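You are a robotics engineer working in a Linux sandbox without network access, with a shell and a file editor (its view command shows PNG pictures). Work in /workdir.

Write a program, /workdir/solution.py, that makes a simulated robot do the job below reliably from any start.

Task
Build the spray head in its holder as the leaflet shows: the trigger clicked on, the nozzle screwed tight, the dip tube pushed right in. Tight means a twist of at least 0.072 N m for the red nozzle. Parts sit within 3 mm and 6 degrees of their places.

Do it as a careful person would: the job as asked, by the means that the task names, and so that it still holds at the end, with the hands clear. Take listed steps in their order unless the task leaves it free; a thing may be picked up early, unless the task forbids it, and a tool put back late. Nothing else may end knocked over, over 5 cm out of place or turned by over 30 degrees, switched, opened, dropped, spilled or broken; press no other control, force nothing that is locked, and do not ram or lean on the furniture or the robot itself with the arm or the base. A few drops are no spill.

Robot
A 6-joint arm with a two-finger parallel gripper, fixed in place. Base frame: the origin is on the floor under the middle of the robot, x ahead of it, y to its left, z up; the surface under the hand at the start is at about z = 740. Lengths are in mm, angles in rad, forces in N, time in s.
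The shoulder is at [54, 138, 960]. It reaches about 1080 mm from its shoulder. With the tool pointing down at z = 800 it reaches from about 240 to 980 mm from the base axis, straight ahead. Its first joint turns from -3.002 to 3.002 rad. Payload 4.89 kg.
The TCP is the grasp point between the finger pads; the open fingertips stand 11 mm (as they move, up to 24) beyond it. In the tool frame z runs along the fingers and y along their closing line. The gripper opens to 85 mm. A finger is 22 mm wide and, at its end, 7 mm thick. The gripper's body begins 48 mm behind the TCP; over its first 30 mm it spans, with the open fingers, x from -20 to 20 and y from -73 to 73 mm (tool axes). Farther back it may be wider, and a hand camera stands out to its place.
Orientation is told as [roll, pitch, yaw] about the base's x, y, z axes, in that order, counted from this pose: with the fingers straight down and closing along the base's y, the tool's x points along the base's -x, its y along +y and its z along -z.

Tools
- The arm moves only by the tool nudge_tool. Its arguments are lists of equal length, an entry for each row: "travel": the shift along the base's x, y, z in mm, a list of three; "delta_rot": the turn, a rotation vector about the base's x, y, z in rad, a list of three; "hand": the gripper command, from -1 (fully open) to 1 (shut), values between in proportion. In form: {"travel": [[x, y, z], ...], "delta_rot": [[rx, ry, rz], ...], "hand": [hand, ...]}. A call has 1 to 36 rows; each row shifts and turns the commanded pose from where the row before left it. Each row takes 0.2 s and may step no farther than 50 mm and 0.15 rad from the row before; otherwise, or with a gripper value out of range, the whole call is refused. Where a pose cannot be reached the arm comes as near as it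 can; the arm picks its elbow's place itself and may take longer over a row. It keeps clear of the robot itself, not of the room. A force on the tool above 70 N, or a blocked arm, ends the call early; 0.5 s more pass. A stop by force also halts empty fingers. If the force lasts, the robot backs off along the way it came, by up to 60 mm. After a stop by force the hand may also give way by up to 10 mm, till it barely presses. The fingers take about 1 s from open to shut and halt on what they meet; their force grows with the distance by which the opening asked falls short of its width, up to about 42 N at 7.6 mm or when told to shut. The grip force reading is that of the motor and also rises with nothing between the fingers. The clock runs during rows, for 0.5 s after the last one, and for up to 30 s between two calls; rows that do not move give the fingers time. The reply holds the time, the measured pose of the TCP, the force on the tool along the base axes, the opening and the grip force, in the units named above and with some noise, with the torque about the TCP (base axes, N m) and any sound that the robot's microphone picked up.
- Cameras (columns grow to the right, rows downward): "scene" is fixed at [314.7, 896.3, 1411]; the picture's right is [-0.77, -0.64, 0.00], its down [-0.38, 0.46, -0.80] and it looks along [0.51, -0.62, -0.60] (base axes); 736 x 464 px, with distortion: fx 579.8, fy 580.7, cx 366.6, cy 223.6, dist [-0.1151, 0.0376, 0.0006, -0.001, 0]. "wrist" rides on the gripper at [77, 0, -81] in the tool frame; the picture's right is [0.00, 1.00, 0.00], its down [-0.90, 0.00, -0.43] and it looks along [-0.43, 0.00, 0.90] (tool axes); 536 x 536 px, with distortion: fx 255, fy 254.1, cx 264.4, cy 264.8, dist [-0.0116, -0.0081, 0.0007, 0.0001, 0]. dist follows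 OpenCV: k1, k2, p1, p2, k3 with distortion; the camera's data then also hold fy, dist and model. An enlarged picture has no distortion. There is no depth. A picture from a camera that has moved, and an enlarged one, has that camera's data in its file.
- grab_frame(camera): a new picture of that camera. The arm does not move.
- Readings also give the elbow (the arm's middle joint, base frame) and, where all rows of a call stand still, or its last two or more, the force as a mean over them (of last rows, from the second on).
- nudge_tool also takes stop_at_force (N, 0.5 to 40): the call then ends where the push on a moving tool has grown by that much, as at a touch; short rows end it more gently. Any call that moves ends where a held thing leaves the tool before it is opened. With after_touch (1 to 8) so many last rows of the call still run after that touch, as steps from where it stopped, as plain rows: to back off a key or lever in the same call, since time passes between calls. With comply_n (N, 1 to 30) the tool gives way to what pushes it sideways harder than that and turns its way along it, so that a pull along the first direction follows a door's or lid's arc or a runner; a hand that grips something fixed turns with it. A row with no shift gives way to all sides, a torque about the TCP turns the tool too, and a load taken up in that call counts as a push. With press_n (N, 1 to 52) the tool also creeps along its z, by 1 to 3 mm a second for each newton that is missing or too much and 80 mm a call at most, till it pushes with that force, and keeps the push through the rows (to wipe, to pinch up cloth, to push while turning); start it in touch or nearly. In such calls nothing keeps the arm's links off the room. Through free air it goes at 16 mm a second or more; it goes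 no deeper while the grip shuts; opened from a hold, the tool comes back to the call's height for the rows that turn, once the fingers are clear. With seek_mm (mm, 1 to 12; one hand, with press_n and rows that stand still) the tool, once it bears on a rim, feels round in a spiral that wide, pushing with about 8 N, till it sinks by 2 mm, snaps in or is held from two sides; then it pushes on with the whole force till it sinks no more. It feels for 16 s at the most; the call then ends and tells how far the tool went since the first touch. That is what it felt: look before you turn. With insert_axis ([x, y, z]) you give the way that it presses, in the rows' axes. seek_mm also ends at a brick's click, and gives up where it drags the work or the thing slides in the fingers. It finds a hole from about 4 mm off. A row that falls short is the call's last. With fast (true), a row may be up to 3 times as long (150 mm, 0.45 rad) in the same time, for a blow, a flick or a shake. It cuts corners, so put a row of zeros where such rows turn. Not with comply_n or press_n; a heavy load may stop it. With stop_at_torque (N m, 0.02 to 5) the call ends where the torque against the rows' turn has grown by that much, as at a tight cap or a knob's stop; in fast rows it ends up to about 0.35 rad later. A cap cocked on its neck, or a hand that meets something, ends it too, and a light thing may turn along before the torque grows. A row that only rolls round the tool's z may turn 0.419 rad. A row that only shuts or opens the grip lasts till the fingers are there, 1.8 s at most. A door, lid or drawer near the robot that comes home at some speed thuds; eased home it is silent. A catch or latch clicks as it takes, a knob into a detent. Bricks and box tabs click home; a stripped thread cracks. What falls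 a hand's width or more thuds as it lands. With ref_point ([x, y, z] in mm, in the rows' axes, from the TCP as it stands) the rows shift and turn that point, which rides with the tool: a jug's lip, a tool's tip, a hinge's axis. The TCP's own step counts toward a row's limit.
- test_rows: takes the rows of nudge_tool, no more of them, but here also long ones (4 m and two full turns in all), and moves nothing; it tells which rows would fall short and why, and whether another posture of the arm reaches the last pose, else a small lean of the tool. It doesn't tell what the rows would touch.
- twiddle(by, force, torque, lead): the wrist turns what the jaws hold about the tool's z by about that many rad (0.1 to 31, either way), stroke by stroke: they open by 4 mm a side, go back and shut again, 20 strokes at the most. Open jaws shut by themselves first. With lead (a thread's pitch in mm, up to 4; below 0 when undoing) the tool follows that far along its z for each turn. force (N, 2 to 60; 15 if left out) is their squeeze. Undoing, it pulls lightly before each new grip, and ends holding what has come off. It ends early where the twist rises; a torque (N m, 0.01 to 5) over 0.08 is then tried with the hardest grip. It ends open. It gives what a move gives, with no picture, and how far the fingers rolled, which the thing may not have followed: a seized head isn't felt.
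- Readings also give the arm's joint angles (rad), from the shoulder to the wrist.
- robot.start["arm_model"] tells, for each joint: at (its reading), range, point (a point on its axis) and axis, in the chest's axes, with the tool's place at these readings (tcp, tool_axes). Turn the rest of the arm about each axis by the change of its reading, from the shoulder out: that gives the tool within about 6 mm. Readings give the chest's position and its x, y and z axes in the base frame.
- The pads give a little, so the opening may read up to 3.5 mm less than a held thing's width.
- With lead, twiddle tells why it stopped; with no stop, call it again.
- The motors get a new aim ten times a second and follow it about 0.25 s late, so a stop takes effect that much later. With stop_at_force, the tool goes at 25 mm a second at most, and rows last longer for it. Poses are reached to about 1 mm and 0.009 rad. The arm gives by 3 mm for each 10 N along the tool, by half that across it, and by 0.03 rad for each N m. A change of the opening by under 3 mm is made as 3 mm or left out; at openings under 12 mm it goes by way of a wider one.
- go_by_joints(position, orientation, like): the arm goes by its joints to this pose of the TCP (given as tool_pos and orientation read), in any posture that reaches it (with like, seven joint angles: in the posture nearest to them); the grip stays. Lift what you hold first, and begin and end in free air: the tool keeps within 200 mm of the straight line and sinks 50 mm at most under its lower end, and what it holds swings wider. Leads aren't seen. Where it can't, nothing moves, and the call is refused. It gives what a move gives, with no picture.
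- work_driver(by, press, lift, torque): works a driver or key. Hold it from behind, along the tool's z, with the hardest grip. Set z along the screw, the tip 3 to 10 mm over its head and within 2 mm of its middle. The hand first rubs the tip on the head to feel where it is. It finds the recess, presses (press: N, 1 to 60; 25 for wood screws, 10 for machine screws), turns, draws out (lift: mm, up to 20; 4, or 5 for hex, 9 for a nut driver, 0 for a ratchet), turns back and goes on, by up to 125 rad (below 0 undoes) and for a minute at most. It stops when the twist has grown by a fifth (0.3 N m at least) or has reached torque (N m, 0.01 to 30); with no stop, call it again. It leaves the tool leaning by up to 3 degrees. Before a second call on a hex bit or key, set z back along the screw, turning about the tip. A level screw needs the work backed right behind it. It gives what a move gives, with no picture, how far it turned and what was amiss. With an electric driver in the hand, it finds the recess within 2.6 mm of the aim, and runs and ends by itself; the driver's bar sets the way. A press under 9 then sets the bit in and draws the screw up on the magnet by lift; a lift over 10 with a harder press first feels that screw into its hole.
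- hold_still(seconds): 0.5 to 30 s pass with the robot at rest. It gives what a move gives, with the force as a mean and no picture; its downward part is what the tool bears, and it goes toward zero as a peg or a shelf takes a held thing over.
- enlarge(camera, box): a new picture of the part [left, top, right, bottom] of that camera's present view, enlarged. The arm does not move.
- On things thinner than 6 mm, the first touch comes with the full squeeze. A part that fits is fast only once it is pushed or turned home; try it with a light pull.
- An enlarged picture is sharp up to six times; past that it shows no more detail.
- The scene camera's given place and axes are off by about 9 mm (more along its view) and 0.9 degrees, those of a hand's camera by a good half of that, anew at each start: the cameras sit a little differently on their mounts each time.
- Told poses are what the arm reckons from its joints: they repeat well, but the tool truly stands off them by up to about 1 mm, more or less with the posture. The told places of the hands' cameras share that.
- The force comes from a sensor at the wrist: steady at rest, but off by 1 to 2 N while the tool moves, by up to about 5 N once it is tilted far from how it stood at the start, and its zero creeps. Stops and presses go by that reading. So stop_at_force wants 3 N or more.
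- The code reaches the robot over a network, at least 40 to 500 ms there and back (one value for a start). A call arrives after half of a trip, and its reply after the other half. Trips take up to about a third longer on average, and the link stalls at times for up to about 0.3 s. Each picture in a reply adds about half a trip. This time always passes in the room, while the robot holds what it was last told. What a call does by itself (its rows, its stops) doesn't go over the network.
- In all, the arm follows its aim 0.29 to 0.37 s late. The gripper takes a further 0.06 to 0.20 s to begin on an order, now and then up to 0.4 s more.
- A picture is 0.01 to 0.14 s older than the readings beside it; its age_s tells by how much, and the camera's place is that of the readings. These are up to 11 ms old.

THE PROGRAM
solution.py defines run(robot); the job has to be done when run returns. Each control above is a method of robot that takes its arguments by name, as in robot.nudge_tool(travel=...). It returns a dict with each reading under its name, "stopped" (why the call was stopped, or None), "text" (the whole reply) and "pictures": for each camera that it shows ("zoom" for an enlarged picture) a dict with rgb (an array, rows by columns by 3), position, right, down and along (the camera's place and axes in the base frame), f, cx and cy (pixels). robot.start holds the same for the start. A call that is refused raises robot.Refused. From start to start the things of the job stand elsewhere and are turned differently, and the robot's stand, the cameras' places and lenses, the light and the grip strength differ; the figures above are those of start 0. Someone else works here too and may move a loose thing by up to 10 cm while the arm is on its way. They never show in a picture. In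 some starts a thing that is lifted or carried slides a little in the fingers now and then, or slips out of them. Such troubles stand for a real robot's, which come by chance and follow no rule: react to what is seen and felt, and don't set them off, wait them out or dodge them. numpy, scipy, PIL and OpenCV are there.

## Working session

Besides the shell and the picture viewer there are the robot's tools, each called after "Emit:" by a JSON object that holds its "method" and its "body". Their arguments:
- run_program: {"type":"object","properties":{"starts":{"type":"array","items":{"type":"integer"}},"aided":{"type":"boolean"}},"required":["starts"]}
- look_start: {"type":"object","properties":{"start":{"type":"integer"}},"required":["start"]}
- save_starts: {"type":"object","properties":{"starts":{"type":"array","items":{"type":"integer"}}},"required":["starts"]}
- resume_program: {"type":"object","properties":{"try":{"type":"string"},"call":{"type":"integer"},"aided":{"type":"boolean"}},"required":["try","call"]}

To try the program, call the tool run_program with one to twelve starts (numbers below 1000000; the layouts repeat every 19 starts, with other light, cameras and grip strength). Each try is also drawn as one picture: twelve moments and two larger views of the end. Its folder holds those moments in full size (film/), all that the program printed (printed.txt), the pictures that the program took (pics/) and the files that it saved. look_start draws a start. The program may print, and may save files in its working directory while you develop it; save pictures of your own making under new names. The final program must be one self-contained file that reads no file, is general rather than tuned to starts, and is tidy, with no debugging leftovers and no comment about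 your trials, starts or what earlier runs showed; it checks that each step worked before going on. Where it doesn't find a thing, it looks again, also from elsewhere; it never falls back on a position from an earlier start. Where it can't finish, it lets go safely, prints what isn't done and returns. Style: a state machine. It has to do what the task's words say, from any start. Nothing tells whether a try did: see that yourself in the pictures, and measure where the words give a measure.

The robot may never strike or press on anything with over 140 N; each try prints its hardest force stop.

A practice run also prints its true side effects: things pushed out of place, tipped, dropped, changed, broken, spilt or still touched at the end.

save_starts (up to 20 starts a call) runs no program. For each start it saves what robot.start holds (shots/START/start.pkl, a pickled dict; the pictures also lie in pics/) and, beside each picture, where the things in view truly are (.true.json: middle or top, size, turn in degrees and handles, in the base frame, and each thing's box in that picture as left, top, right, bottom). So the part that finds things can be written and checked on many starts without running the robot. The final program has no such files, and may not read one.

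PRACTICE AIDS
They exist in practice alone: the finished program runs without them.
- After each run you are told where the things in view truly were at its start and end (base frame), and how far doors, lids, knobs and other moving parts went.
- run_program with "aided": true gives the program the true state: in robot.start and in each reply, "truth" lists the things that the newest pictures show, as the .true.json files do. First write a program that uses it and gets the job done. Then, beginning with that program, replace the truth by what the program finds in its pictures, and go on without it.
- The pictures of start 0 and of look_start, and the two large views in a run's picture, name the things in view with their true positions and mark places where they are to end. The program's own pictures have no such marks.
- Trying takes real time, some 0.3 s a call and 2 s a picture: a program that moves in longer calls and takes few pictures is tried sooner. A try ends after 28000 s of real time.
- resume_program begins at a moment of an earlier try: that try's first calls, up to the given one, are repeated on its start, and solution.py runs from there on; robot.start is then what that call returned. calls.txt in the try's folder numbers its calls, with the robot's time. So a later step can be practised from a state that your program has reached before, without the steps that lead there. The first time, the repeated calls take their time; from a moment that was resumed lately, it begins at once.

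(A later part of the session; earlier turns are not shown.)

```bash
cd /workdir; ls runs | awk -F_ '{print $1}' | uniq -c | tr '\n' ' '; echo; grep -l -i 'tube' runs/0[01]*/printed.txt | head -30; for f in $(grep -l -E 'push_tube' runs/0[01]*/printed.txt | head -6); do echo == $f; awk '/STATE push_tube/{f=1} f' $f | cut -c1-170 | head -30; done
```

```text
      1 002       1 003       1 004       1 005      10 006       9 007       1 008       1 009       1 010       1 011       1 012       1 013       1 014       1 015       3 016       1 017       1 018       1 019       1 020       1 021      12 022      12 023       8 024      10 025       1 026      10 027      12 028       1 029      12 030      12 031       2 032       1 033       1 034      12 035       1 036      12 037       1 038       1 039       1 040       1 041      12 042       1 044       1 045      12 046      12 047 
runs/003_start0/printed.txt
runs/013_start6/printed.txt
runs/016_start21/printed.txt
runs/016_start23/printed.txt
runs/016_start6/printed.txt
runs/017_start6/printed.txt
runs/018_start6/printed.txt
runs/019_start23/printed.txt
== runs/016_start21/printed.txt
[404] STATE push_tube tube t=733
[406] press [ 0.  -0.3  0.1] -0.505 [0.8 1.6 1.5] [0.05, -0.2, -0.12] 5.9
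[407] press [ 0.2 -1.7  0.3] 0.505 [0.6 2.6 1.6] [0.05, -0.25, -0.15] 5.9
[408] press [ 0.2 -2.   0.3] -0.599 [0.7 1.5 1.8] [0.1, -0.21, -0.14] 5.9
[409] press [ 0.  -2.6 -0.1] 0.311 [0.5 2.4 1.6] [0.08, -0.31, -0.17] 5.9
[410] press [-0.1 -4.1 -0.2] 0.178 [1.1 2.3 1.5] [0.11, -0.22, -0.17] 5.9
[411] press [ 0.2 -4.6 -0.2] 0.171 [-0.6  2.2  2.1] [0.08, -0.14, -0.06] 5.9
[412] press [ 0.  -5.2 -0.1] 0.094 [0.8 2.2 1.4] [0.12, -0.2, -0.16] 5.9
[413] press [-0.1 -5.7 -0.1] 0.528 [2.  2.7 1.3] [0.1, -0.14, -0.19] 5.9
[414] press [ 0.1 -7.5 -0.1] 0.383 [1.  2.5 1.3] [0.11, -0.21, -0.15] 5.9
[415] press [ 0.1 -7.8 -0.1] -0.111 [0.9 2.  1.4] [0.06, -0.19, -0.14] 5.9
[416] press [ 0.2 -8.4 -0.2] 0.533 [1.9 2.7 1.3] [0.09, -0.16, -0.18] 5.9
[417] press [ 0.1 -9.7 -0.2] 0.328 [2.  2.5 1. ] [0.09, -0.18, -0.2] 5.5
[418] press [  0.1 -10.   -0.2] -0.449 [1.6 1.7 0.9] [0.12, -0.18, -0.17] 5.9
[419] press [  0.  -11.6  -0.4] -0.36 [1.8 1.8 0.6] [0.07, -0.14, -0.18] 5.9
[420] press [  0.  -12.4  -0.1] 0.644 [1.7 2.8 0.3] [0.04, -0.21, -0.21] 5.9
[421] press [  0.5 -13.    0.1] -0.96 [ 0.   1.1 -1. ] [0.01, -0.17, -0.09] 5.9
[422] press [  0.2 -13.8  -0.3] 0.04 [1.8 2.2 0.2] [0.04, -0.15, -0.19] 5.9
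[423] press [  0.2 -14.   -0.3] -0.637 [1.4 1.5 0.2] [0.07, -0.19, -0.18] 5.9
[424] press [  0.2 -15.4   0. ] -0.409 [ 2.7  1.8 -1.4] [-0.04, -0.13, -0.21] 5.9
[425] clicked False -11.832
[425] STATE release tube t=757
[428] STATE inspect tube t=762
[434] AFTER tube 0.607 [ 6.56  1.84 -1.87] x->0.1 z[-0.052 -0.004  0.999] TRUE [732.0, 395.0, 785.0] yaw 93.0 tilt 68 TRUE [798.0, 300.0, 780.0] yaw 62.0 tilt 120
[434] STATE finish  t=770
done: the spray head is built
== runs/016_start6/printed.txt
[299] STATE push_tube tube t=524
[301] press [-0.4 -0.3  0. ] -0.279 [ 2.2 -1.3  0.6] [-0.03, -0.12, -0.16] 5.9
[302] press [-1.6 -1.1  0.2] -0.9 [ 1.  -0.7  0.6] [-0.04, -0.11, -0.09] 5.9
[303] press [-1.6 -1.2  0.2] -1.261 [ 0.7 -0.9  0.6] [-0.03, -0.08, -0.1] 5.9
[304] press [-2.5 -1.9  0.4] -0.607 [ 1.  -0.2  0.4] [-0.06, -0.02, -0.07] 5.9
[305] press [-3.3 -2.3  0.2] -0.221 [ 2.2 -1.2  0.2] [-0.07, 0.01, -0.16] 5.9
[306] press [-4.1 -3.1  0.3] -0.436 [ 1.5 -0.6  0. ] [-0.05, 0.01, -0.1] 5.9
[307] press [-4.1 -3.2  0.3] -0.666 [ 1.  -0.3  0.3] [-0.08, 0.0, -0.09] 5.9
[308] press [-5.2 -4.2  0.3] -0.409 [1.1 0.  0. ] [-0.1, 0.06, -0.07] 5.9
[309] press [-5.2 -4.2  0.3] -0.571 [0.9 0.  0. ] [-0.11, 0.04, -0.07] 5.9
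[310] press [-6.4 -4.9  0.4] -0.711 [ 0.8 -0.1  0.1] [-0.05, 0.01, -0.06] 5.9
[311] press [-6.4 -4.9  0.4] -0.792 [ 0.7 -0.1  0.1] [-0.06, 0.01, -0.06] 5.9
[312] press [-7.4 -5.8  0.3] -1.138 [0.2 0.  0. ] [-0.08, -0.09, -0.04] 5.9
[313] press [-8.2 -6.5  0.4] -1.175 [ 0.3 -0.2  0.1] [-0.04, 0.02, -0.04] 5.9
[314] press [-8.7 -7.   0.6] -1.557 [-0.1 -0.3  0.8] [0.0, -0.03, -0.02] 5.9
[315] press [-9.5 -7.4  0.5] -1.499 [-0.1 -0.2  0.6] [-0.03, -0.02, -0.05] 5.9
[316] press [-9.4 -7.3  0.5] -0.859 [0.4 0.2 0.4] [-0.07, 0.03, -0.03] 5.9
[317] press [-10.8  -8.1   0.7] -0.616 [0.7 0.2 0.2] [-0.03, -0.01, -0.05] 5.9
[318] press [-11.   -9.1   0.4] -0.877 [-0.2  1.   0.2] [-0.04, 0.01, -0.02] 5.9
[319] clicked False -11.384
[319] STATE release tube t=547
[322] STATE inspect tube t=553
[328] AFTER tube 0.844 [-0.34 -0.15  0.41] x->0.2 z[0.001 0.002 1.   ] TRUE [680.0, 383.0, 789.0] yaw 36.0 tilt 20 TRUE [592.0, 320.0, 809.0] yaw 34.0 tilt 0
[328] STATE finish  t=563
done: the spray head is built
== runs/017_start6/printed.txt
[328] STATE push_tube tube t=580
[329] press [ 0.1  0.  -0.1] 0.243 [0.2 0.3 0.3] [-0.03, 0.02, 0.01] 5.9
[330] press [-1.  -0.4 -0.2] 0.589 [0.7 0.2 1.8] [0.08, -0.12, 0.0] 5.9
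[331] press [-1.6 -1.5 -0.1] 0.073 [-0.3  0.7  0.6] [-0.02, -0.02, 0.02] 5.9
[332] press [-2.  -1.6  0.2] 3.868 [3.3 2.2 0.1] [0.0, -0.06, 0.04] 5.9
[333] press [-2.1 -1.5 -0.1] 4.787 [4.  2.8 0.4] [-0.02, -0.04, 0.03] 5.9
[334] press [-2.1 -1.5 -0.1] 4.404 [3.6 2.7 0.3] [-0.01, -0.08, 0.02] 5.9
[335] press [-2.3 -1.8  1.5] 7.007 [5.8 4.1 0.5] [0.08, -0.18, 0.02] 5.9
[336] press [-2.3 -2.2  1.3] 10.219 [8.1 6.4 1.2] [0.08, -0.16, 0.0] 5.9
[337] press [-2.4 -2.2  1.2] 9.675 [7.5 6.3 1.4] [0.06, -0.2, 0.0] 5.9
[338] press [-2.7 -2.1  2. ] 11.308 [9.3 6.6 1. ] [0.14, -0.22, 0.01] 5.9
[339] press [-3.5 -2.7  2. ] 12.043 [9.7 7.3 1.7] [0.11, -0.14, -0.01] 5.9
[340] press [-4.4 -3.5  2. ] 12.205 [9.9 7.3 1.8] [0.14, -0.12, -0.02] 5.9
[341] press [-4.8 -3.6  1.8] 12.493 [10.4  7.1  1.9] [0.11, -0.11, 0.0] 5.9
[342] press [-5.6 -4.4  1.4] 12.403 [10.   7.5  1.5] [0.09, -0.13, 0.0] 5.9
[343] press [-6.6 -5.4  1.1] 11.205 [9.1 6.7 1.8] [0.14, -0.11, -0.02] 5.9
[344] press [-6.7 -5.5  1. ] 10.889 [9.  6.3 1.5] [0.14, -0.07, -0.01] 5.9
[345] press [-7.7 -6.2  0.8] 10.638 [8.4 6.7 1.7] [0.08, -0.13, -0.02] 5.9
[346] press [-7.9 -6.4  1.3] 11.521 [9.2 7.1 1.6] [0.07, -0.18, 0.0] 5.9
[347] press [-8.  -6.5  1.3] 11.367 [9.3 6.7 1.5] [0.09, -0.12, -0.01] 5.9
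[348] press [-8.9 -7.3  1.1] 11.102 [8.9 6.8 1.5] [0.13, -0.17, -0.01] 5.9
[349] press [-9.9 -8.4  0.6] 10.476 [8.2 6.7 1.8] [0.06, -0.09, -0.04] 5.9
[350] press [-10.8  -8.4   1. ] 10.867 [8.9 6.4 1.5] [0.11, -0.15, -0.01] 5.9
[351] press [-10.9  -8.4   1. ] 10.786 [8.8 6.4 1.3] [0.08, -0.13, -0.01] 5.9
[352] press [-12.1  -9.8   1.1] 10.395 [8.1 6.7 1.7] [0.04, -0.14, -0.02] 5.9
[353] press [-12.1 -10.    0.7] 10.998 [8.7 6.9 1.8] [0.12, -0.14, -0.03] 5.9
[354] press [-12.9 -10.    1.4] 11.875 [10.   6.6  1.5] [0.14, -0.09, -0.01] 5.9
[355] clicked False -13.05 TRUE [663.0, 370.0, 789.0] yaw 36.0 tilt 1 TRUE [623.0, 343.0, 772.0] yaw 36.0 tilt 0
[357] in hand tube 0.84 [-1.06  0.01  0.  ] [ 0.  0. -0.]
[357] in hand tube 0.74 [ 0.04  0.21 -4.07] [ 0.01 -0.09 -0.  ]
== runs/018_start6/printed.txt
[328] STATE push_tube tube t=580
[329] push out 2.592 F 0.14 [0.1 0.1 0.4] 50.803 [634.0, 351.0, 772.0] None
[330] push out 1.313 F 0.14 [0.1 0.1 0.1] 49.406 [634.0, 351.0, 772.0] None
[331] push out 0.835 F 0.536 [0.3 0.5 0.3] 48.82 [634.0, 351.0, 772.0] None
[332] push out -0.263 F 2.662 [2.2 1.5 0.2] 48.01 [634.0, 351.0, 772.0] None
[333] push out -0.285 F 2.706 [2.4 1.3 0.5] 48.01 [634.0, 351.0, 772.0] None
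[334] push out -0.422 F 5.008 [4.3 2.6 0.6] 48.597 [634.0, 350.0, 772.0] None
[335] push out -0.554 F 6.675 [5.2 4.2 1.1] 48.01 [634.0, 350.0, 772.0] None
[336] push out -0.932 F 8.161 [6.6 4.8 1.2] 48.01 [634.0, 350.0, 772.0] None
[337] push out -1.007 F 10.035 [7.9 6.2 1.2] 48.01 [634.0, 350.0, 772.0] None
[338] pull out -1.072 F 8.697 [6.9 5.3 1.2] 48.01 [634.0, 350.0, 772.0] None
[339] pull out -0.869 F 5.522 [4.5 3.2 0.7] 48.01 [634.0, 350.0, 772.0] None
[340] pull out -0.95 F 5.022 [4.1 2.9 0.8] 48.01 [634.0, 350.0, 772.0] None
[341] pull out -0.744 F 1.184 [1.1 0.5 1.3] 48.597 [634.0, 350.0, 772.0] None
[342] pull out -0.646 F 0.567 [0.7 0.  0.7] 48.597 [634.0, 350.0, 772.0] None
[343] pull out -0.129 F -0.489 [ 0.7 -1.8  0.2] 48.597 [634.0, 350.0, 772.0] None
[344] pull out 1.334 F -0.257 [-0.1 -0.3  0. ] 49.993 [634.0, 350.0, 772.0] None
[345] pull out 1.334 F -0.117 [ 0.  -0.2  0.3] 49.993 [634.0, 350.0, 772.0] None
[346] pull out 2.695 F 0.059 [0.  0.1 0.2] 52.199 [634.0, 350.0, 772.0] None
[347] pull out 3.335 F 0.17 [ 0.5 -0.4 -0.1] 52.199 [634.0, 350.0, 772.0] None
[348] pull out 4.092 F 0.332 [ 0.7 -0.4  0.1] 53.596 [634.0, 350.0, 772.0] None
[349] pull out 4.71 F -0.805 [ 0.6 -2.2  0. ] 53.596 [634.0, 350.0, 772.0] None
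[350] pull out 5.268 F -0.635 [ 1.1 -2.6  0.2] 54.406 [634.0, 350.0, 772.0] None
[351] pull out 6.592 F -0.271 [ 0.1 -0.6 -0.1] 55.802 [634.0, 350.0, 772.0] None
[352] pull out 6.673 F -0.109 [ 0.3 -0.6  0.1] 55.802 [634.0, 350.0, 772.0] None
[353] pull out 7.79 F -1.062 [ 0.5 -2.5  0. ] 56.389 [634.0, 350.0, 772.0] None
[354] push out 7.871 F -0.352 [ 0.  -0.6 -0.5] 56.389 [634.0, 350.0, 772.0] None
[355] push out 6.371 F 0.045 [ 0.2 -0.2  0. ] 54.992 [634.0, 350.0, 772.0] None
[356] push out 6.371 F 0.405 [ 0.5  0.  -0.1] 54.992 [634.0, 350.0, 772.0] None
[357] push out 5.07 F -0.154 [ 0.1 -0.4  0. ] 53.596 [634.0, 350.0, 772.0] None
== runs/019_start23/printed.txt
[304] STATE push_tube tube t=556
[305] slide out -1.692 F 6.37 [-1.4  6.4 -0.1] 48.01 [621.0, 342.0, 772.0] 89.0 [620.0, 370.0, 755.0] [622.0, 390.0, 790.0] None
[306] slide out -5.575 F 12.675 [-1.1 12.7  1.5] 47.031 [621.0, 339.0, 772.0] 89.0 [620.0, 370.0, 755.0] [623.0, 386.0, 791.0] None
[307] slide out -11.432 F 12.399 [ 0.1 12.4  2. ] 47.011 [621.0, 333.0, 772.0] 89.0 [620.0, 370.0, 755.0] [622.0, 380.0, 791.0] None
[308] slide out -17.208 F 10.698 [ 0.  10.7  1.1] 48.01 [621.0, 327.0, 772.0] 89.0 [620.0, 370.0, 755.0] [622.0, 375.0, 792.0] None
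[309] slide out -23.724 F 11.966 [-1.5 12.   1.1] 47.031 [621.0, 321.0, 772.0] 89.0 [620.0, 370.0, 755.0] [623.0, 368.0, 792.0] None
[310] slide out -28.786 F 13.503 [ 0.3 13.5  1.3] 47.011 [621.0, 316.0, 772.0] 89.0 [620.0, 370.0, 755.0] [622.0, 363.0, 792.0] None
[311] slide out -31.469 F 22.97 [-1.2 23.   2.7] 47.031 [619.0, 315.0, 772.0] 90.0 [620.0, 370.0, 755.0] [621.0, 362.0, 792.0] None
[312] push out -32.371 F 23.058 [-1.8 23.1  3.1] 47.031 [619.0, 315.0, 772.0] 90.0 [620.0, 370.0, 755.0] [621.0, 362.0, 792.0] None
[313] push out -33.367 F 22.458 [-1.8 22.5  3.1] 47.031 [619.0, 315.0, 772.0] 90.0 [620.0, 369.0, 755.0] [621.0, 362.0, 792.0] None
[314] push out -34.612 F 22.256 [-1.9 22.3  2.9] 47.031 [619.0, 315.0, 772.0] 90.0 [620.0, 369.0, 755.0] [621.0, 362.0, 792.0] None
[315] push out -35.316 F 22.452 [-2.1 22.5  3.1] 48.031 [619.0, 314.0, 772.0] 90.0 [620.0, 369.0, 755.0] [621.0, 362.0, 793.0] None
[316] push out -36.416 F 22.356 [-1.9 22.4  2.7] 47.031 [619.0, 314.0, 772.0] 90.0 [620.0, 369.0, 755.0] [621.0, 361.0, 793.0] None
[317] push out -37.366 F 22.752 [-2.1 22.8  2.8] 47.031 [619.0, 314.0, 772.0] 90.0 [620.0, 369.0, 755.0] [621.0, 361.0, 793.0] None
[318] push out -38.17 F 22.645 [-2.4 22.7  3. ] 47.031 [619.0, 314.0, 772.0] 90.0 [620.0, 369.0, 755.0] [621.0, 361.0, 793.0] None
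[319] push out -39.066 F 23.343 [-2.5 23.4  2.9] 47.031 [619.0, 314.0, 772.0] 90.0 [620.0, 369.0, 755.0] [621.0, 361.0, 793.0] None
[320] push out -40.166 F 22.037 [-2.8 22.1  3.1] 47.031 [619.0, 314.0, 772.0] 90.0 [620.0, 369.0, 755.0] [621.0, 361.0, 794.0] None
[321] push out -41.164 F 22.741 [-2.6 22.8  3. ] 47.031 [619.0, 314.0, 772.0] 90.0 [620.0, 369.0, 755.0] [621.0, 361.0, 794.0] None
[322] push out -42.565 F 23.037 [-2.8 23.1  2.7] 46.052 [619.0, 314.0, 772.0] 90.0 [620.0, 369.0, 755.0] [622.0, 360.0, 794.0] None
[323] push out -43.457 F 22.633 [-3.  22.7  3.7] 47.052 [619.0, 313.0, 772.0] 90.0 [620.0, 368.0, 755.0] [622.0, 360.0, 794.0] None
[324] push out -44.502 F 22.639 [-2.7 22.7  2.7] 47.052 [619.0, 313.0, 772.0] 90.0 [620.0, 368.0, 755.0] [622.0, 360.0, 794.0] None
[325] push out -45.301 F 22.55 [-2.2 22.6  2.8] 47.052 [619.0, 313.0, 772.0] 90.0 [620.0, 368.0, 755.0] [622.0, 360.0, 794.0] None
[326] push out -46.506 F 23.339 [-2.7 23.4  3.3] 47.052 [619.0, 313.0, 772.0] 90.0 [620.0, 368.0, 755.0] [622.0, 360.0, 795.0] None
[327] push out -46.85 F 24.535 [-2.9 24.6  4.6] 47.052 [619.0, 313.0, 772.0] 90.0 [620.0, 368.0, 755.0] [622.0, 360.0, 795.0] None
[328] pull out -46.891 F 21.123 [-3.5 21.2  4.6] 47.052 [619.0, 313.0, 772.0] 90.0 [620.0, 368.0, 755.0] [622.0, 360.0, 795.0] None
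[329] pull out -46.813 F 16.92 [-3.7 17.   3.5] 47.052 [619.0, 313.0, 772.0] 90.0 [620.0, 368.0, 755.0] [622.0, 360.0, 794.0] None
[330] pull out -46.715 F 10.938 [-2.9 11.   3. ] 47.052 [619.0, 313.0, 772.0] 90.0 [620.0, 368.0, 755.0] [622.0, 360.0, 794.0] None
[331] pull out -46.856 F 8.661 [-1.8  8.7  2.9] 47.052 [619.0, 313.0, 772.0] 90.0 [620.0, 368.0, 755.0] [622.0, 360.0, 794.0] None
[332] pull out -46.675 F 6.232 [-3.2  6.3  3.5] 47.052 [619.0, 313.0, 772.0] 90.0 [620.0, 368.0, 755.0] [622.0, 360.0, 794.0] None
[333] pull out -46.516 F 2.521 [-3.8  2.6  3.9] 47.052 [619.0, 313.0, 772.0] 90.0 [620.0, 368.0, 755.0] [622.0, 360.0, 794.0] None
```

```bash
cd /workdir; ls pics | head -80; ls dev
```

```text
m0.png
m1.png
s.png
base.py
cal0.py
dbg.py
ds.py
e1.py
e2.py
e3.py
e4.py
e5.py
ed.py
final.py
fit0.py
hook_drop.py
hook_noz.py
ins.py
ld.py
ld2.py
lg.py
m1.py
m2.py
m3.py
m4.py
m5.py
m6.py
mk.py
mkdata.py
mounts.pkl
ov.py
rec.py
rep.py
rp.py
sh.py
show.py
slips.py
src_022
src_032
src_035
src_037
t_cal.py
t_carve.py
t_col.py
t_drop.py
t_exam.py
t_exam2.py
t_hand.py
t_hand2.py
t_he.py
t_insp.py
t_insp2.py
t_mc.py
t_mcd.py
t_mce.py
t_mem.py
t_mos.py
t_plan.py
t_rest.py
t_route.py
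t_scene.py
t_slide.py
t_spot.py
t_spot2.py
t_tube.py
x1.py
x2.py
x3.py
x4.py
x5.py
```

Emit:
{"method": "run_program", "body": {"starts": [247,248,249,250,251,252,253,254,255,256,257,258]}}

```text
start 247: the program ran to its end; ended at 624 s after 319 calls; force stops 0; side effects: none; picture: runs/048_start247/film.png
truly, at the start (base frame, mm): spray head holder middle [768.0, 337.0, 772.0], turned 44.0 degrees; pump body middle [829.0, 519.0, 785.0], turned -112.0 degrees; steel spring middle [850.0, 79.0, 756.0], turned 36.0 degrees; blue piston middle [605.0, 269.0, 761.0], turned -31.0 degrees; orange swirl pin middle [779.0, 202.0, 759.0], turned 38.0 degrees; white dip tube middle [679.0, 194.0, 757.0], turned -170.0 degrees; green trigger middle [705.0, 527.0, 757.0], turned 171.0 degrees; red nozzle middle [810.0, 110.0, 760.0], turned -90.0 degrees; blue work board middle [720.0, 370.0, 755.0], turned -90.0 degrees
truly, at the end (base frame, mm): spray head holder middle [768.0, 337.0, 772.0], turned 44.0 degrees; pump body middle [730.0, 300.0, 809.0], turned 44.0 degrees; blue piston middle [730.0, 299.0, 819.0], turned -6.0 degrees; white dip tube middle [803.0, 370.0, 789.0], turned 44.0 degrees; green trigger middle [736.0, 305.0, 834.0], turned 43.0 degrees; red nozzle middle [712.0, 283.0, 844.0], turned -89.0 degrees; blue work board middle [720.0, 370.0, 755.0], turned -90.0 degrees; leaflet middle [997.0, 462.0, 873.0], turned -93.0 degrees
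setback: the spring has moved
done: the spray head is built

start 248: the program ran to its end; ended at 705 s after 368 calls; force stops 0; side effects: none; picture: runs/048_start248/film.png
truly, at the start (base frame, mm): spray head holder middle [586.0, 299.0, 772.0], turned 125.0 degrees; pump body middle [741.0, 481.0, 785.0], turned 73.0 degrees; steel spring middle [636.0, -9.0, 756.0], turned 131.0 degrees; blue piston middle [742.0, 185.0, 761.0], turned -160.0 degrees; orange swirl pin middle [672.0, 77.0, 759.0], turned -151.0 degrees; white dip tube middle [539.0, 62.0, 762.0], turned 46.0 degrees; green trigger middle [572.0, 468.0, 757.0], turned -12.0 degrees; red nozzle middle [743.0, 1.0, 760.0], turned -143.0 degrees; blue work board middle [620.0, 270.0, 755.0], turned -90.0 degrees
truly, at the end (base frame, mm): spray head holder middle [587.0, 299.0, 772.0], turned 125.0 degrees; pump body middle [617.0, 255.0, 809.0], turned 125.0 degrees; blue piston middle [617.0, 255.0, 819.0], turned 150.0 degrees; white dip tube middle [558.0, 338.0, 789.0], turned 125.0 degrees; green trigger middle [612.0, 261.0, 834.0], turned 126.0 degrees; red nozzle middle [631.0, 235.0, 844.0], turned -159.0 degrees; blue work board middle [620.0, 270.0, 755.0], turned -90.0 degrees; leaflet middle [907.0, 234.0, 873.0], turned -84.0 degrees
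setback: the part has left the fingers
done: the spray head is built

start 249: the program ran to its end; ended at 756 s after 409 calls; force stops 0; side effects: none; picture: runs/048_start249/film.png
truly, at the start (base frame, mm): spray head holder middle [735.0, 361.0, 772.0], turned 93.0 degrees; pump body middle [815.0, 511.0, 785.0], turned 16.0 degrees; steel spring middle [666.0, 44.0, 756.0], turned 173.0 degrees; blue piston middle [844.0, 228.0, 761.0], turned -86.0 degrees; orange swirl pin middle [696.0, 94.0, 759.0], turned 144.0 degrees; white dip tube middle [585.0, 76.0, 752.0], turned 120.0 degrees; green trigger middle [689.0, 532.0, 757.0], turned -165.0 degrees; red nozzle middle [789.0, 52.0, 760.0], turned 165.0 degrees; blue work board middle [720.0, 320.0, 755.0], turned -90.0 degrees
truly, at the end (base frame, mm): spray head holder middle [735.0, 360.0, 772.0], turned 93.0 degrees; pump body middle [738.0, 307.0, 809.0], turned 94.0 degrees; blue piston middle [738.0, 306.0, 819.0], turned -34.0 degrees; white dip tube middle [731.0, 408.0, 789.0], turned 94.0 degrees; green trigger middle [737.0, 315.0, 834.0], turned 94.0 degrees; red nozzle middle [739.0, 282.0, 844.0], turned 155.0 degrees; blue work board middle [720.0, 320.0, 755.0], turned -90.0 degrees; leaflet middle [1031.0, 340.0, 873.0], turned -95.0 degrees
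setback: the piston has moved
setback: the tube is not home
done: the spray head is built

start 250: the program ran to its end; ended at 771 s after 352 calls; force stops 0; side effects: none; picture: runs/048_start250/film.png
truly, at the start (base frame, mm): spray head holder middle [590.0, 320.0, 772.0], turned -90.0 degrees; pump body middle [584.0, 638.0, 785.0], turned 101.0 degrees; steel spring middle [718.0, 302.0, 746.0], turned 132.0 degrees; blue piston middle [549.0, 135.0, 761.0], turned 53.0 degrees; orange swirl pin middle [702.0, 252.0, 759.0], turned -17.0 degrees; white dip tube middle [489.0, 179.0, 766.0], turned 82.0 degrees; green trigger middle [495.0, 513.0, 765.0], turned -90.0 degrees; red nozzle middle [725.0, 16.0, 750.0], turned -114.0 degrees; blue work board middle [570.0, 320.0, 755.0], turned -90.0 degrees; leaflet middle [851.0, 344.0, 873.0], turned -97.0 degrees
truly, at the end (base frame, mm): spray head holder middle [590.0, 320.0, 772.0], turned -90.0 degrees; pump body middle [591.0, 373.0, 809.0], turned -90.0 degrees; blue piston middle [590.0, 374.0, 819.0], turned 131.0 degrees; white dip tube middle [590.0, 272.0, 789.0], turned -90.0 degrees; green trigger middle [591.0, 365.0, 834.0], turned -89.0 degrees; red nozzle middle [591.0, 398.0, 844.0], turned -86.0 degrees; blue work board middle [570.0, 320.0, 755.0], turned -90.0 degrees; leaflet middle [851.0, 344.0, 873.0], turned -97.0 degrees
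done: the spray head is built

start 251: the program ran to its end; ended at 686 s after 334 calls; force stops 0; side effects: none; picture: runs/048_start251/film.png
truly, at the start (base frame, mm): spray head holder middle [620.0, 342.0, 772.0], turned 89.0 degrees; pump body middle [713.0, 656.0, 785.0], turned 51.0 degrees; steel spring middle [587.0, 94.0, 756.0], turned -96.0 degrees; blue piston middle [754.0, 179.0, 761.0], turned 113.0 degrees; orange swirl pin middle [506.0, 288.0, 759.0], turned -90.0 degrees; white dip tube middle [517.0, 158.0, 752.0], turned 175.0 degrees; green trigger middle [593.0, 599.0, 757.0], turned 132.0 degrees; red nozzle middle [722.0, 124.0, 760.0], turned 89.0 degrees; blue work board middle [620.0, 370.0, 755.0], turned -90.0 degrees
truly, at the end (base frame, mm): spray head holder middle [620.0, 341.0, 772.0], turned 89.0 degrees; pump body middle [620.0, 288.0, 809.0], turned 89.0 degrees; blue piston middle [619.0, 288.0, 819.0], turned -173.0 degrees; white dip tube middle [622.0, 390.0, 789.0], turned 89.0 degrees; green trigger middle [620.0, 296.0, 834.0], turned 89.0 degrees; red nozzle middle [619.0, 263.0, 844.0], turned 77.0 degrees; blue work board middle [620.0, 370.0, 755.0], turned -90.0 degrees; leaflet middle [925.0, 454.0, 873.0], turned -98.0 degrees
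setback: the holder is not to be seen
done: the spray head is built

start 252: the program ran to its end; ended at 928 s after 421 calls; force stops 0; side effects: none; picture: runs/048_start252/film.png
truly, at the start (base frame, mm): spray head holder middle [574.0, 315.0, 772.0], turned -61.0 degrees; pump body middle [607.0, 584.0, 785.0], turned -18.0 degrees; steel spring middle [457.0, 68.0, 756.0], turned -154.0 degrees; blue piston middle [481.0, 130.0, 761.0], turned -3.0 degrees; orange swirl pin middle [492.0, 96.0, 759.0], turned 115.0 degrees; white dip tube middle [466.0, 173.0, 752.0], turned -174.0 degrees; green trigger middle [523.0, 514.0, 757.0], turned 165.0 degrees; red nozzle middle [728.0, 58.0, 750.0], turned 89.0 degrees
truly, at the end (base frame, mm): spray head holder middle [573.0, 315.0, 772.0], turned -61.0 degrees; pump body middle [547.0, 361.0, 809.0], turned -61.0 degrees; blue piston middle [547.0, 362.0, 819.0], turned -48.0 degrees; white dip tube middle [597.0, 273.0, 789.0], turned -60.0 degrees; green trigger middle [551.0, 355.0, 834.0], turned -60.0 degrees; red nozzle middle [535.0, 383.0, 844.0], turned 134.0 degrees; blue work board middle [565.0, 317.0, 755.0], turned -90.0 degrees; leaflet middle [866.0, 402.0, 873.0], turned -95.0 degrees
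setback: the part has left the fingers
done: the spray head is built

start 253: the program ran to its end; ended at 586 s after 293 calls; force stops 0; side effects: none; picture: runs/048_start253/film.png
truly, at the start (base frame, mm): spray head holder middle [634.0, 350.0, 772.0], turned 36.0 degrees; pump body middle [639.0, 610.0, 785.0], turned 179.0 degrees; steel spring middle [610.0, 44.0, 756.0], turned 6.0 degrees; blue piston middle [741.0, 159.0, 761.0], turned -18.0 degrees; orange swirl pin middle [602.0, 115.0, 759.0], turned -53.0 degrees; white dip tube middle [541.0, 182.0, 754.0], turned -172.0 degrees; green trigger middle [529.0, 554.0, 757.0], turned 81.0 degrees; red nozzle middle [672.0, 70.0, 760.0], turned 20.0 degrees; blue work board middle [613.0, 321.0, 755.0], turned -90.0 degrees
truly, at the end (base frame, mm): spray head holder middle [634.0, 350.0, 772.0], turned 36.0 degrees; pump body middle [592.0, 319.0, 809.0], turned 36.0 degrees; blue piston middle [591.0, 318.0, 819.0], turned 7.0 degrees; white dip tube middle [674.0, 378.0, 789.0], turned 36.0 degrees; green trigger middle [598.0, 323.0, 834.0], turned 35.0 degrees; red nozzle middle [572.0, 305.0, 844.0], turned 16.0 degrees; blue work board middle [613.0, 321.0, 755.0], turned -90.0 degrees; leaflet middle [891.0, 269.0, 873.0], turned -84.0 degrees
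done: the spray head is built

start 254: the program ran to its end; ended at 712 s after 376 calls; force stops 0; side effects: none; picture: runs/048_start254/film.png
truly, at the start (base frame, mm): spray head holder middle [790.0, 420.0, 772.0], turned -90.0 degrees; pump body middle [851.0, 687.0, 785.0], turned -99.0 degrees; steel spring middle [738.0, 162.0, 756.0], turned 31.0 degrees; blue piston middle [848.0, 198.0, 761.0], turned -54.0 degrees; orange swirl pin middle [861.0, 406.0, 759.0], turned 137.0 degrees; white dip tube middle [660.0, 188.0, 754.0], turned 106.0 degrees; green trigger middle [717.0, 644.0, 757.0], turned -55.0 degrees; red nozzle middle [841.0, 143.0, 760.0], turned 155.0 degrees
truly, at the end (base frame, mm): spray head holder middle [790.0, 420.0, 772.0], turned -90.0 degrees; pump body middle [791.0, 473.0, 809.0], turned -90.0 degrees; blue piston middle [791.0, 474.0, 819.0], turned 26.0 degrees; white dip tube middle [790.0, 372.0, 789.0], turned -91.0 degrees; green trigger middle [791.0, 466.0, 834.0], turned -90.0 degrees; red nozzle middle [791.0, 498.0, 844.0], turned 144.0 degrees; blue work board middle [770.0, 420.0, 755.0], turned -90.0 degrees; leaflet middle [1068.0, 469.0, 873.0], turned -102.0 degrees
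setback: the nozzle has moved
setback: the nozzle has moved
done: the spray head is built

start 255: the program ran to its end; ended at 715 s after 375 calls; force stops 0; side effects: none; picture: runs/048_start255/film.png
truly, at the start (base frame, mm): spray head holder middle [699.0, 351.0, 772.0], turned -78.0 degrees; pump body middle [687.0, 553.0, 785.0], turned 6.0 degrees; steel spring middle [615.0, 41.0, 756.0], turned -123.0 degrees; blue piston middle [546.0, 182.0, 761.0], turned 37.0 degrees; orange swirl pin middle [725.0, 88.0, 759.0], turned 81.0 degrees; white dip tube middle [590.0, 138.0, 764.0], turned -90.0 degrees; green trigger middle [631.0, 500.0, 757.0], turned 5.0 degrees; red nozzle middle [834.0, 38.0, 750.0], turned -95.0 degrees
truly, at the end (base frame, mm): spray head holder middle [699.0, 351.0, 772.0], turned -78.0 degrees; pump body middle [688.0, 403.0, 809.0], turned -78.0 degrees; blue piston middle [688.0, 404.0, 819.0], turned 129.0 degrees; white dip tube middle [709.0, 304.0, 789.0], turned -78.0 degrees; green trigger middle [690.0, 395.0, 834.0], turned -79.0 degrees; red nozzle middle [683.0, 427.0, 844.0], turned -2.0 degrees; blue work board middle [670.0, 320.0, 755.0], turned -90.0 degrees; leaflet middle [929.0, 315.0, 873.0], turned -91.0 degrees
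done: the spray head is built

start 256: the program ran to its end; ended at 597 s after 311 calls; force stops 0; side effects: none; picture: runs/048_start256/film.png
truly, at the start (base frame, mm): spray head holder middle [694.0, 381.0, 772.0], turned -79.0 degrees; pump body middle [758.0, 617.0, 785.0], turned 82.0 degrees; steel spring middle [526.0, 58.0, 747.0], turned 177.0 degrees; blue piston middle [791.0, 160.0, 761.0], turned -124.0 degrees; orange swirl pin middle [635.0, 172.0, 759.0], turned 150.0 degrees; white dip tube middle [572.0, 84.0, 765.0], turned 71.0 degrees; green trigger middle [595.0, 513.0, 765.0], turned -90.0 degrees; red nozzle middle [761.0, 47.0, 760.0], turned -113.0 degrees
truly, at the end (base frame, mm): spray head holder middle [694.0, 382.0, 772.0], turned -79.0 degrees; pump body middle [683.0, 433.0, 809.0], turned -79.0 degrees; blue piston middle [683.0, 434.0, 819.0], turned -38.0 degrees; white dip tube middle [703.0, 334.0, 789.0], turned -79.0 degrees; green trigger middle [685.0, 426.0, 834.0], turned -78.0 degrees; red nozzle middle [678.0, 457.0, 844.0], turned -102.0 degrees; blue work board middle [670.0, 320.0, 755.0], turned -90.0 degrees; leaflet middle [959.0, 266.0, 873.0], turned -79.0 degrees
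done: the spray head is built

start 257: the program ran to its end; ended at 743 s after 332 calls; force stops 0; side effects: none; picture: runs/048_start257/film.png
truly, at the start (base frame, mm): spray head holder middle [534.0, 311.0, 772.0], turned -18.0 degrees; pump body middle [663.0, 537.0, 785.0], turned -54.0 degrees; steel spring middle [438.0, 71.0, 756.0], turned -47.0 degrees; blue piston middle [681.0, 93.0, 761.0], turned -52.0 degrees; orange swirl pin middle [563.0, 175.0, 759.0], turned -161.0 degrees; white dip tube middle [466.0, 139.0, 752.0], turned 147.0 degrees; green trigger middle [495.0, 513.0, 765.0], turned -90.0 degrees; red nozzle middle [697.0, -20.0, 750.0], turned -141.0 degrees
truly, at the end (base frame, mm): spray head holder middle [534.0, 311.0, 772.0], turned -18.0 degrees; pump body middle [484.0, 328.0, 809.0], turned -18.0 degrees; blue piston middle [483.0, 329.0, 819.0], turned -65.0 degrees; white dip tube middle [580.0, 296.0, 789.0], turned -18.0 degrees; green trigger middle [491.0, 326.0, 834.0], turned -18.0 degrees; red nozzle middle [460.0, 336.0, 844.0], turned -117.0 degrees; blue work board middle [570.0, 320.0, 755.0], turned -90.0 degrees; leaflet middle [873.0, 413.0, 873.0], turned -90.0 degrees
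done: the spray head is built

start 258: the program ran to its end; ended at 746 s after 365 calls; force stops 0; side effects: none; picture: runs/048_start258/film.png
truly, at the start (base frame, mm): spray head holder middle [637.0, 264.0, 772.0], turned -106.0 degrees; pump body middle [717.0, 513.0, 785.0], turned 84.0 degrees; steel spring middle [595.0, 17.0, 756.0], turned -142.0 degrees; blue piston middle [589.0, 119.0, 761.0], turned -30.0 degrees; orange swirl pin middle [665.0, 54.0, 759.0], turned -133.0 degrees; white dip tube middle [496.0, 163.0, 754.0], turned -109.0 degrees; green trigger middle [576.0, 440.0, 757.0], turned -53.0 degrees; red nozzle middle [763.0, -8.0, 750.0], turned -89.0 degrees; blue work board middle [612.0, 272.0, 755.0], turned -91.0 degrees
truly, at the end (base frame, mm): spray head holder middle [637.0, 264.0, 772.0], turned -106.0 degrees; pump body middle [651.0, 315.0, 809.0], turned -106.0 degrees; blue piston middle [651.0, 315.0, 819.0], turned 40.0 degrees; white dip tube middle [624.0, 217.0, 789.0], turned -105.0 degrees; green trigger middle [649.0, 307.0, 834.0], turned -105.0 degrees; red nozzle middle [658.0, 339.0, 844.0], turned -164.0 degrees; blue work board middle [612.0, 272.0, 755.0], turned -91.0 degrees; leaflet middle [933.0, 263.0, 873.0], turned -82.0 degrees
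setback: the nozzle has moved
done: the spray head is built
```

```bash
cd /workdir; python3 dev/rep.py 048
```

```text
== 048_start247 layout 0 calls 315 t 618 | put_downs [] | ['done: the spray head is built']
     [83] setback: the spring has moved
== 048_start248 layout 1 calls 364 t 698 | put_downs ['spring', 'tube'] | ['done: the spray head is built']
     [100] setback: the part has left the fingers
== 048_start249 layout 2 calls 405 t 750 | put_downs [] | ['done: the spray head is built']
     [100] setback: the piston has moved
     [358] setback: the tube is not home
== 048_start250 layout 3 calls 348 t 762 | put_downs ['spring', 'nozzle'] | ['done: the spray head is built']
== 048_start251 layout 4 calls 330 t 679 | put_downs ['tube'] | ['done: the spray head is built']
     [18] setback: the holder is not to be seen
== 048_start252 layout 5 calls 417 t 919 | put_downs ['spring', 'pin', 'nozzle', 'tube'] | ['done: the spray head is built']
     [189] setback: the part has left the fingers
== 048_start253 layout 6 calls 289 t 578 | put_downs [] | ['done: the spray head is built']
== 048_start254 layout 7 calls 372 t 703 | put_downs ['body', 'trigger'] | ['done: the spray head is built']
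     [278] setback: the nozzle has moved
     [291] setback: the nozzle has moved
== 048_start255 layout 8 calls 371 t 708 | put_downs ['trigger', 'nozzle', 'nozzle'] | ['done: the spray head is built']
== 048_start256 layout 9 calls 307 t 590 | put_downs ['spring'] | ['done: the spray head is built']
== 048_start257 layout 10 calls 328 t 734 | put_downs ['spring', 'nozzle'] | ['done: the spray head is built']
== 048_start258 layout 11 calls 361 t 738 | put_downs ['nozzle', 'nozzle'] | ['done: the spray head is built']
     [280] setback: the nozzle has moved
```

```bash
cd /workdir; awk '/STATE carry tube/{f=1} f' runs/048_start249/debug.txt | cut -c1-150 | head -90; echo ======; head -30 runs/048_start251/debug.txt | cut -c1-260; echo ======; grep -B8 -A14 'has moved' runs/048_start254/debug.txt | cut -c1-170
```

```text
[263] STATE carry tube t=548 cpu=88
[265] in hand tube 0.8 [-1.6  -0.12 -0.  ] [ 0. -0. -0.]
[265] in hand tube 0.7 [-0.92 -0.22  0.97] [ 0.   -0.02 -0.  ]
[269] in hand tube 0.71 [ 0.22 -0.31 -0.  ] [-0.  0.  0.]
[269] in hand tube 0.66 [ 0.75 -0.38  0.29] [ 0.01 -0.02  0.  ]
[270] confirm holder False 0.86 [-0.55 -0.62 -0.  ] 0.006
[270] line up [-0.36 -0.83 -0.  ] [-0.    0.    0.01]
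[271] STATE lay_tube tube t=561 cpu=90
[274] lay 0 0.0 [-0.3 -0.7  0.2]
[274] STATE insert tube t=567 cpu=90
[276]   stopped: stopped in row 9: the force on the tool changed by as much as was asked; the commanded pose now lies on the row's line, as far along 
[278] insert 0 0 0 out 14.322 [-0.1  0.4  0.1]
[281] in hand tube 0.58 [-0.02 -0.01 -0.  ] [-0.  0. -0.]
[281] in hand tube 0.66 [ 0.51 -0.07  0.68] [ 0.01 -0.02 -0.  ]
[283]   stopped: stopped in row 9: the force on the tool changed by as much as was asked; the commanded pose now lies on the row's line, as far along 
[285] insert 1.8 0 0 out 14.617 [-0.3  0.6  0. ]
[288] in hand tube 0.64 [ 0.01 -0.04  0.  ] [-0. -0. -0.]
[288] in hand tube 0.65 [ 0.08 -0.12  0.78] [0.01 0.01 0.  ]
[290]   stopped: stopped in row 10: the force on the tool changed by as much as was asked; the commanded pose now lies on the row's line, as far along
[292] insert -1.8 0 0 out 14.592 [-0.7  1.1  0.4]
[295] in hand tube 0.66 [-0.    0.04 -0.  ] [-0. -0.  0.]
[295] in hand tube 0.64 [ 0.07 -0.06  0.92] [-0.    0.01  0.  ]
[297]   stopped: stopped in row 9: the force on the tool changed by as much as was asked; the commanded pose now lies on the row's line, as far along 
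[299] insert 1 1 0 out 14.197 [-0.4  0.2  0. ]
[302] in hand tube 0.66 [-0.01 -0.   -0.  ] [-0.  0.  0.]
[302] in hand tube 0.64 [ 0.05 -0.1   0.55] [ 0.    0.01 -0.  ]
[304]   stopped: stopped in row 9: the force on the tool changed by as much as was asked; the commanded pose now lies on the row's line, as far along 
[306] insert 1 -1 0 out 14.277 [-0.5  3.3  1.2]
[309] in hand tube 0.66 [0.   0.01 0.  ] [-0.01 -0.   -0.  ]
[309] in hand tube 0.68 [ 0.1  -0.15  1.12] [-0.    0.01  0.  ]
[311]   stopped: stopped in row 10: the force on the tool changed by as much as was asked; the commanded pose now lies on the row's line, as far along
[313] insert -1 1 0 out 14.194 [-0.6  1.1  0.2]
[316] in hand tube 0.66 [ 0.01 -0.02  0.  ] [ 0.  0. -0.]
[316] in hand tube 0.67 [ 0.11 -0.17  1.6 ] [0.   0.02 0.  ]
[318]   stopped: stopped in row 10: the force on the tool changed by as much as was asked; the commanded pose now lies on the row's line, as far along
[320] insert -1 -1 0 out 13.974 [-0.7  1.1  0. ]
[323] in hand tube 0.66 [-0.01  0.02 -0.  ] [-0.01  0.    0.  ]
[323] in hand tube 0.67 [ 0.05 -0.07  0.85] [-0.02  0.01  0.  ]
[325]   stopped: stopped in row 10: the force on the tool changed by as much as was asked; the commanded pose now lies on the row's line, as far along
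[327] insert 2.8 0 0 out 13.716 [-0.5  2.2  0.4]
[330] in hand tube 0.66 [ 0.   -0.03  0.  ] [ 0.  0. -0.]
[330] in hand tube 0.68 [ 0.11 -0.16  1.55] [0.   0.02 0.  ]
[333] insert -2.8 0 0 out 3.024 [-0.2  0.1 -0.1]
[333] STATE push_tube tube t=639 cpu=97
[334] press [ 0.4 -0.3  0.1] 1.603 [-0.3  1.7  0.4] [0.14, 0.04, -0.01] 5.5
[335] press [ 0.1 -1.1  0.2] 2.108 [-0.4  2.2  0.4] [0.17, -0.03, -0.01] 5.5
[336] press [ 0.1 -1.4  0. ] 1.59 [-0.1  1.7  0.1] [0.16, 0.01, -0.02] 5.5
[337] press [ 0.1 -1.9  0.3] 2.882 [0.  3.  0.2] [0.18, 0.02, 0.0] 5.5
[338] press [ 0.2 -2.7  0.7] 4.516 [-0.6  4.6  0.2] [0.21, -0.04, -0.01] 5.5
[339] press [ 0.3 -3.3  0.9] 4.816 [-0.6  4.9  0.2] [0.28, -0.04, 0.0] 5.5
[340] press [ 0.3 -3.9  1. ] 5.015 [-0.6  5.1 -0.1] [0.32, -0.02, 0.01] 5.5
[341] press [ 0.3 -4.3  0.9] 5.209 [-0.5  5.3 -0.4] [0.3, -0.01, 0.0] 5.5
[342] press [ 0.4 -4.7  1. ] 7.523 [-0.8  7.6  0.5] [0.35, 0.01, -0.02] 5.5
[343] STATE release tube t=650 cpu=97
[345] STATE inspect tube t=654 cpu=97
[352] base 0.788 [ 0.49 -0.49 -0.  ] -0.003
[352] AFTER tube 0.895 0.79 [-5.13 -1.22] [0.39] 0.065 True  
[358] base 0.756 [ 0.06 -0.06 -0.  ] 0.001
[358] AFTER tube 0.914 0.778 [-5.23 -1.18] [0.67] 0.073 True  
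[358] setback: the tube is not home
[358] STATE plan tube t=674 cpu=101
[358] plan True 1 5.849 15 [735.31 384.54 818.29] x->94.0 z[ 0.005 -0.072 -0.997] 6.071 [-20.77  -0.    49.  ] x->125.0 z[1. 0. 0.]
[358] STATE pick tube t=674 cpu=102
[361] confirm tube False 0.94 [-0.68  0.68  0.  ] 0.001
[361] line up [-0.73  0.67  0.  ] [-0. -0.  0.]
[365] gripped 5.9 of 6 short 0.0 standoff 15 [-0.2 -0.4  0.7] [0.07, -0.03, 0.01]
[369] STATE carry tube t=700 cpu=102
[371] in hand tube 0.75 [-1.12 -0.05 -0.  ] [-0.01 -0.   -0.  ]
[371] in hand tube 0.66 [ 0.12 -0.45  4.62] [-0.02  0.01 -0.  ]
[375] in hand tube 0.7 [-0.75  0.05  0.  ] [0. 0. 0.]
[375] in hand tube 0.81 [ 0.2  -0.09  2.19] [ 0.   -0.02  0.  ]
[376] confirm holder False 0.88 [-0.51 -0.59 -0.  ] 0.001
[376] line up [-0.42 -1.23  1.67] [ 0.02 -0.    0.  ]
[379] in hand tube 0.8 [-0.  0. -0.] [ 0. -0. -0.]
[379] in hand tube 0.66 [ 0.9  -0.11  1.18] [ 0.01 -0.03 -0.  ]
[380] confirm holder False 0.93 [-0.15  0.18 -0.  ] -0.001
[380] line up [-0.14  0.18  0.  ] [ 0. -0. -0.]
[381] STATE lay_tube tube t=712 cpu=104
[384] lay 0 0.0 [-0.1 -0.5  0.2]
[384] STATE insert tube t=718 cpu=104
[386] insert 0 0 0 out 2.928 [-0.3 -0.2  0. ]
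[386] STATE push_tube tube t=724 cpu=104
[387] press [-0.2 -1.4  0.2] -0.212 [-0.1 -0.4  0.2] [0.07, -0.01, 0.0] 5.9
[388] press [-0.3 -1.4  0.1] -0.293 [-0.4 -0.5  0.2] [0.08, -0.06, -0.01] 5.9
[389] press [ 0.1 -2.3 -0.2] 0.0 [-0.3 -0.2 -0.1] [0.04, -0.03, -0.02] 5.9
[390] press [-0.1 -3.5 -0.2] 0.517 [-0.6  0.3  0.1] [0.06, -0.07, 0.0] 5.9
[391] press [-0.2 -3.5 -0.3] 0.493 [-0.2  0.3  0.2] [0.06, -0.03, -0.01] 5.9
[392] press [-0.5 -3.8  0.1] 3.094 [-0.3  2.9  0.1] [0.15, -0.05, 0.0] 5.9
[393] press [-0.3 -4.1  0.5] 6.388 [-0.3  6.2  0.9] [0.11, -0.09, 0.02] 5.9
[394] press [-0.3 -4.1  0.5] 6.195 [-0.4  6.   0.8] [0.08, -0.08, 0.02] 5.9
======
[0] STATE calibrate body t=0 cpu=2
[4] calibration 0.929
[4] STATE find_board body t=3 cpu=3
[5] STATE survey body t=3 cpu=3
[18]   scan holder ['0.52+0.33@[623. 343.]', '0.52+0.28@[633. 344.]'] 
[18]   scan body ['0.77+0.85@[714. 657.]', '0.71+0.85@[714. 657.]', '0.63+0.45@[712. 668.]', '0.62+0.41@[699. 667.]', '0.61+0.49@[731. 644.]'] 
[18]   scan trigger ['0.91+0.94@[594. 599.]', '0.87+0.74@[594. 600.]', '0.86+0.93@[594. 599.]', '0.85+0.76@[596. 600.]', '0.80+0.53@[589. 593.]'] 
[18]   scan tube ['0.80+0.96@[518. 157.]', '0.77+0.84@[514. 157.]', '0.71+0.79@[520. 158.]', '0.70+0.94@[518. 157.]', '0.68+0.95@[518. 157.]'] 
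[18]   scan nozzle ['0.87+0.88@[724. 123.]', '0.85+0.74@[723. 124.]', '0.76+0.52@[724. 125.]', '0.76+0.48@[724. 122.]'] 
[18]   scan piston ['0.86+0.91@[755. 179.]', '0.82+0.95@[754. 178.]', '0.60+0.89@[761. 177.]', '0.60+0.70@[759. 178.]'] 
[18]   scan pin ['0.62+0.86@[507. 287.]', '0.51+0.85@[507. 287.]', '0.40+0.47@[507. 289.]', '0.40+0.48@[507. 289.]'] 
[18]   scan spring ['0.86+0.96@[589.  94.]', '0.78+0.86@[590.  93.]', '0.78+0.79@[590.  93.]', '0.29+0.89@[896. 725.]', '0.29+0.97@[896. 726.]'] 
[18] survey {'board': array([621., 370., 759.]), 'leaflet': array([929., 454., 873.]), 'body': array([714., 657., 785.]), 'trigger': array([594., 599., 757.]), 'tube': array([518., 157., 754.]), 'nozzle': array([724., 123., 760.]), 'piston': array([754., 178.,
[18] setback: the holder is not to be seen
[18] STATE recover body t=25 cpu=20
[19] STATE find body t=43 cpu=20
[19] STATE survey body t=43 cpu=20
[31]   scan holder ['0.91+0.47@[622. 342.]', '0.89+0.95@[622. 342.]', '0.78+0.47@[622. 342.]', '0.75+0.95@[622. 342.]'] 
[31] survey {'board': array([621., 370., 759.]), 'leaflet': array([929., 454., 873.]), 'body': array([714., 657., 785.]), 'trigger': array([594., 599., 757.]), 'tube': array([518., 157., 754.]), 'nozzle': array([724., 123., 760.]), 'piston': array([754., 178.,
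[31] STATE find body t=61 cpu=23
[38] study holder 0.908 [621.4  341.65 748.7 ] x->88.7 z[-0. -0.  1.] middle [621.4  341.65 771.6 ] 
[45]   examine ['0.32(0.77/1.0/1)', '-0.32(0.37/1.0/-4)', '0.33(0.78/1.0/1)', '0.33(0.78/1.0/1)']
[45] study body 0.779 [697.67 636.79 748.7 ] x->51.2 z[-0. -0.  1.] middle [713.34 656.27 784.7 ] 
[45] STATE plan body t=87 cpu=31
[45] plan True 10 6.676 33 [695.79 634.45 792.24] x->-128.8 z[ 0.  0. -1.] 6.335 [-3.   -0.   43.54] x->-180.0 z[ 0.  0. -1.]
[45] STATE pick body t=87 cpu=31
[48] confirm body False 0.79 [ 0.34  0.65 -0.  ] -0.001
[48] line up [ 0.34  0.65 -0.  ] [ 0. -0. -0.]
[52] gripped 23.9 of 24 short 0.0 standoff 63 [0.2 0.3 0.3] [-0.04, 0.01, 0.04]
[53] STATE carry body t=108 cpu=32
======
[268] AFTER pin 0.714 0.567 [ 0.13 -0.18] [0.3] 0.017 False  
[268] STATE find nozzle t=466 cpu=86
[275]   examine ['0.49(0.89/1.0/2)', '0.22(0.57/-1.0/-1)', '0.48(0.89/1.0/2)', '0.50(0.90/1.0/2)']
[275] study nozzle 0.898 [842.04 142.93 748.7 ] x->4.4 z[-0.  0.  1.] middle [842.04 142.93 759.7 ] 
[275] STATE plan nozzle t=477 cpu=89
[275] plan True 0 6.977 30.0 [842.04 142.93 781.38] x->178.0 z[ 0. -0. -1.] 4.34 [-0.    0.   32.68] x->-68.8 z[ 0. -0. -1.]
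[275] STATE pick nozzle t=477 cpu=89
[278] confirm nozzle False 0.44 [ 0.94 -0.1   0.  ] -0.0
[278] setback: the nozzle has moved
[278] STATE recover nozzle t=484 cpu=90
[280] STATE find nozzle t=491 cpu=90
[288]   examine ['0.42(0.84/1.0/2)', '0.19(0.55/-1.0/-0)', '0.42(0.84/1.0/2)', '0.16(0.54/-1.0/-0)']
[288] study nozzle 0.841 [841.96 143.06 748.7 ] x->-3.1 z[-0.  0.  1.] middle [841.96 143.06 759.7 ] 
[288] STATE plan nozzle t=501 cpu=93
[288] plan True 0 6.973 30.0 [841.96 143.06 781.38] x->177.5 z[ 0. -0. -1.] 4.34 [-0.    0.   32.68] x->-68.8 z[ 0. -0. -1.]
[288] STATE pick nozzle t=501 cpu=93
[291] confirm nozzle False 0.42 [ 0.88 -0.04  0.  ] -0.0
[291] setback: the nozzle has moved
[291] STATE recover nozzle t=508 cpu=94
[293] STATE find nozzle t=516 cpu=94
[301]   examine ['0.35(0.76/1.0/2)', '0.18(0.53/-1.0/-1)', '0.34(0.75/1.0/2)', '0.34(0.75/1.0/2)']
[301] study nozzle 0.757 [841.98 142.78 748.7 ] x->-94.3 z[ 0. -0.  1.] middle [841.98 142.78 759.7 ] 
[301] STATE plan nozzle t=524 cpu=97
[301] plan True 0 6.982 30.0 [841.98 142.78 781.38] x->-177.3 z[ 0.  0. -1.] 4.34 [-0.    0.   32.68] x->-68.8 z[ 0. -0. -1.]
[301] STATE pick nozzle t=524 cpu=97
[304] confirm nozzle False 0.46 [0.94 0.28 0.  ] -0.0
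[304] line up [0.94 0.28 0.  ] [-0.  0. -0.]
[308] gripped 20.7 of 21.0 short 0.0 standoff 23 [-0.6 -0.6  0.4] [0.06, -0.1, 0.02]
[309] STATE carry nozzle t=540 cpu=98
[310] in hand nozzle 0.51 [ 0.37 -0.08 -0.  ] [0. 0. 0.]
[310] in hand nozzle 0.97 [ 1.92  0.   -2.71] [-0. -0.  0.]
[313] in hand nozzle 0.98 [-0.   -0.02  0.  ] [0.   0.   0.01]
```

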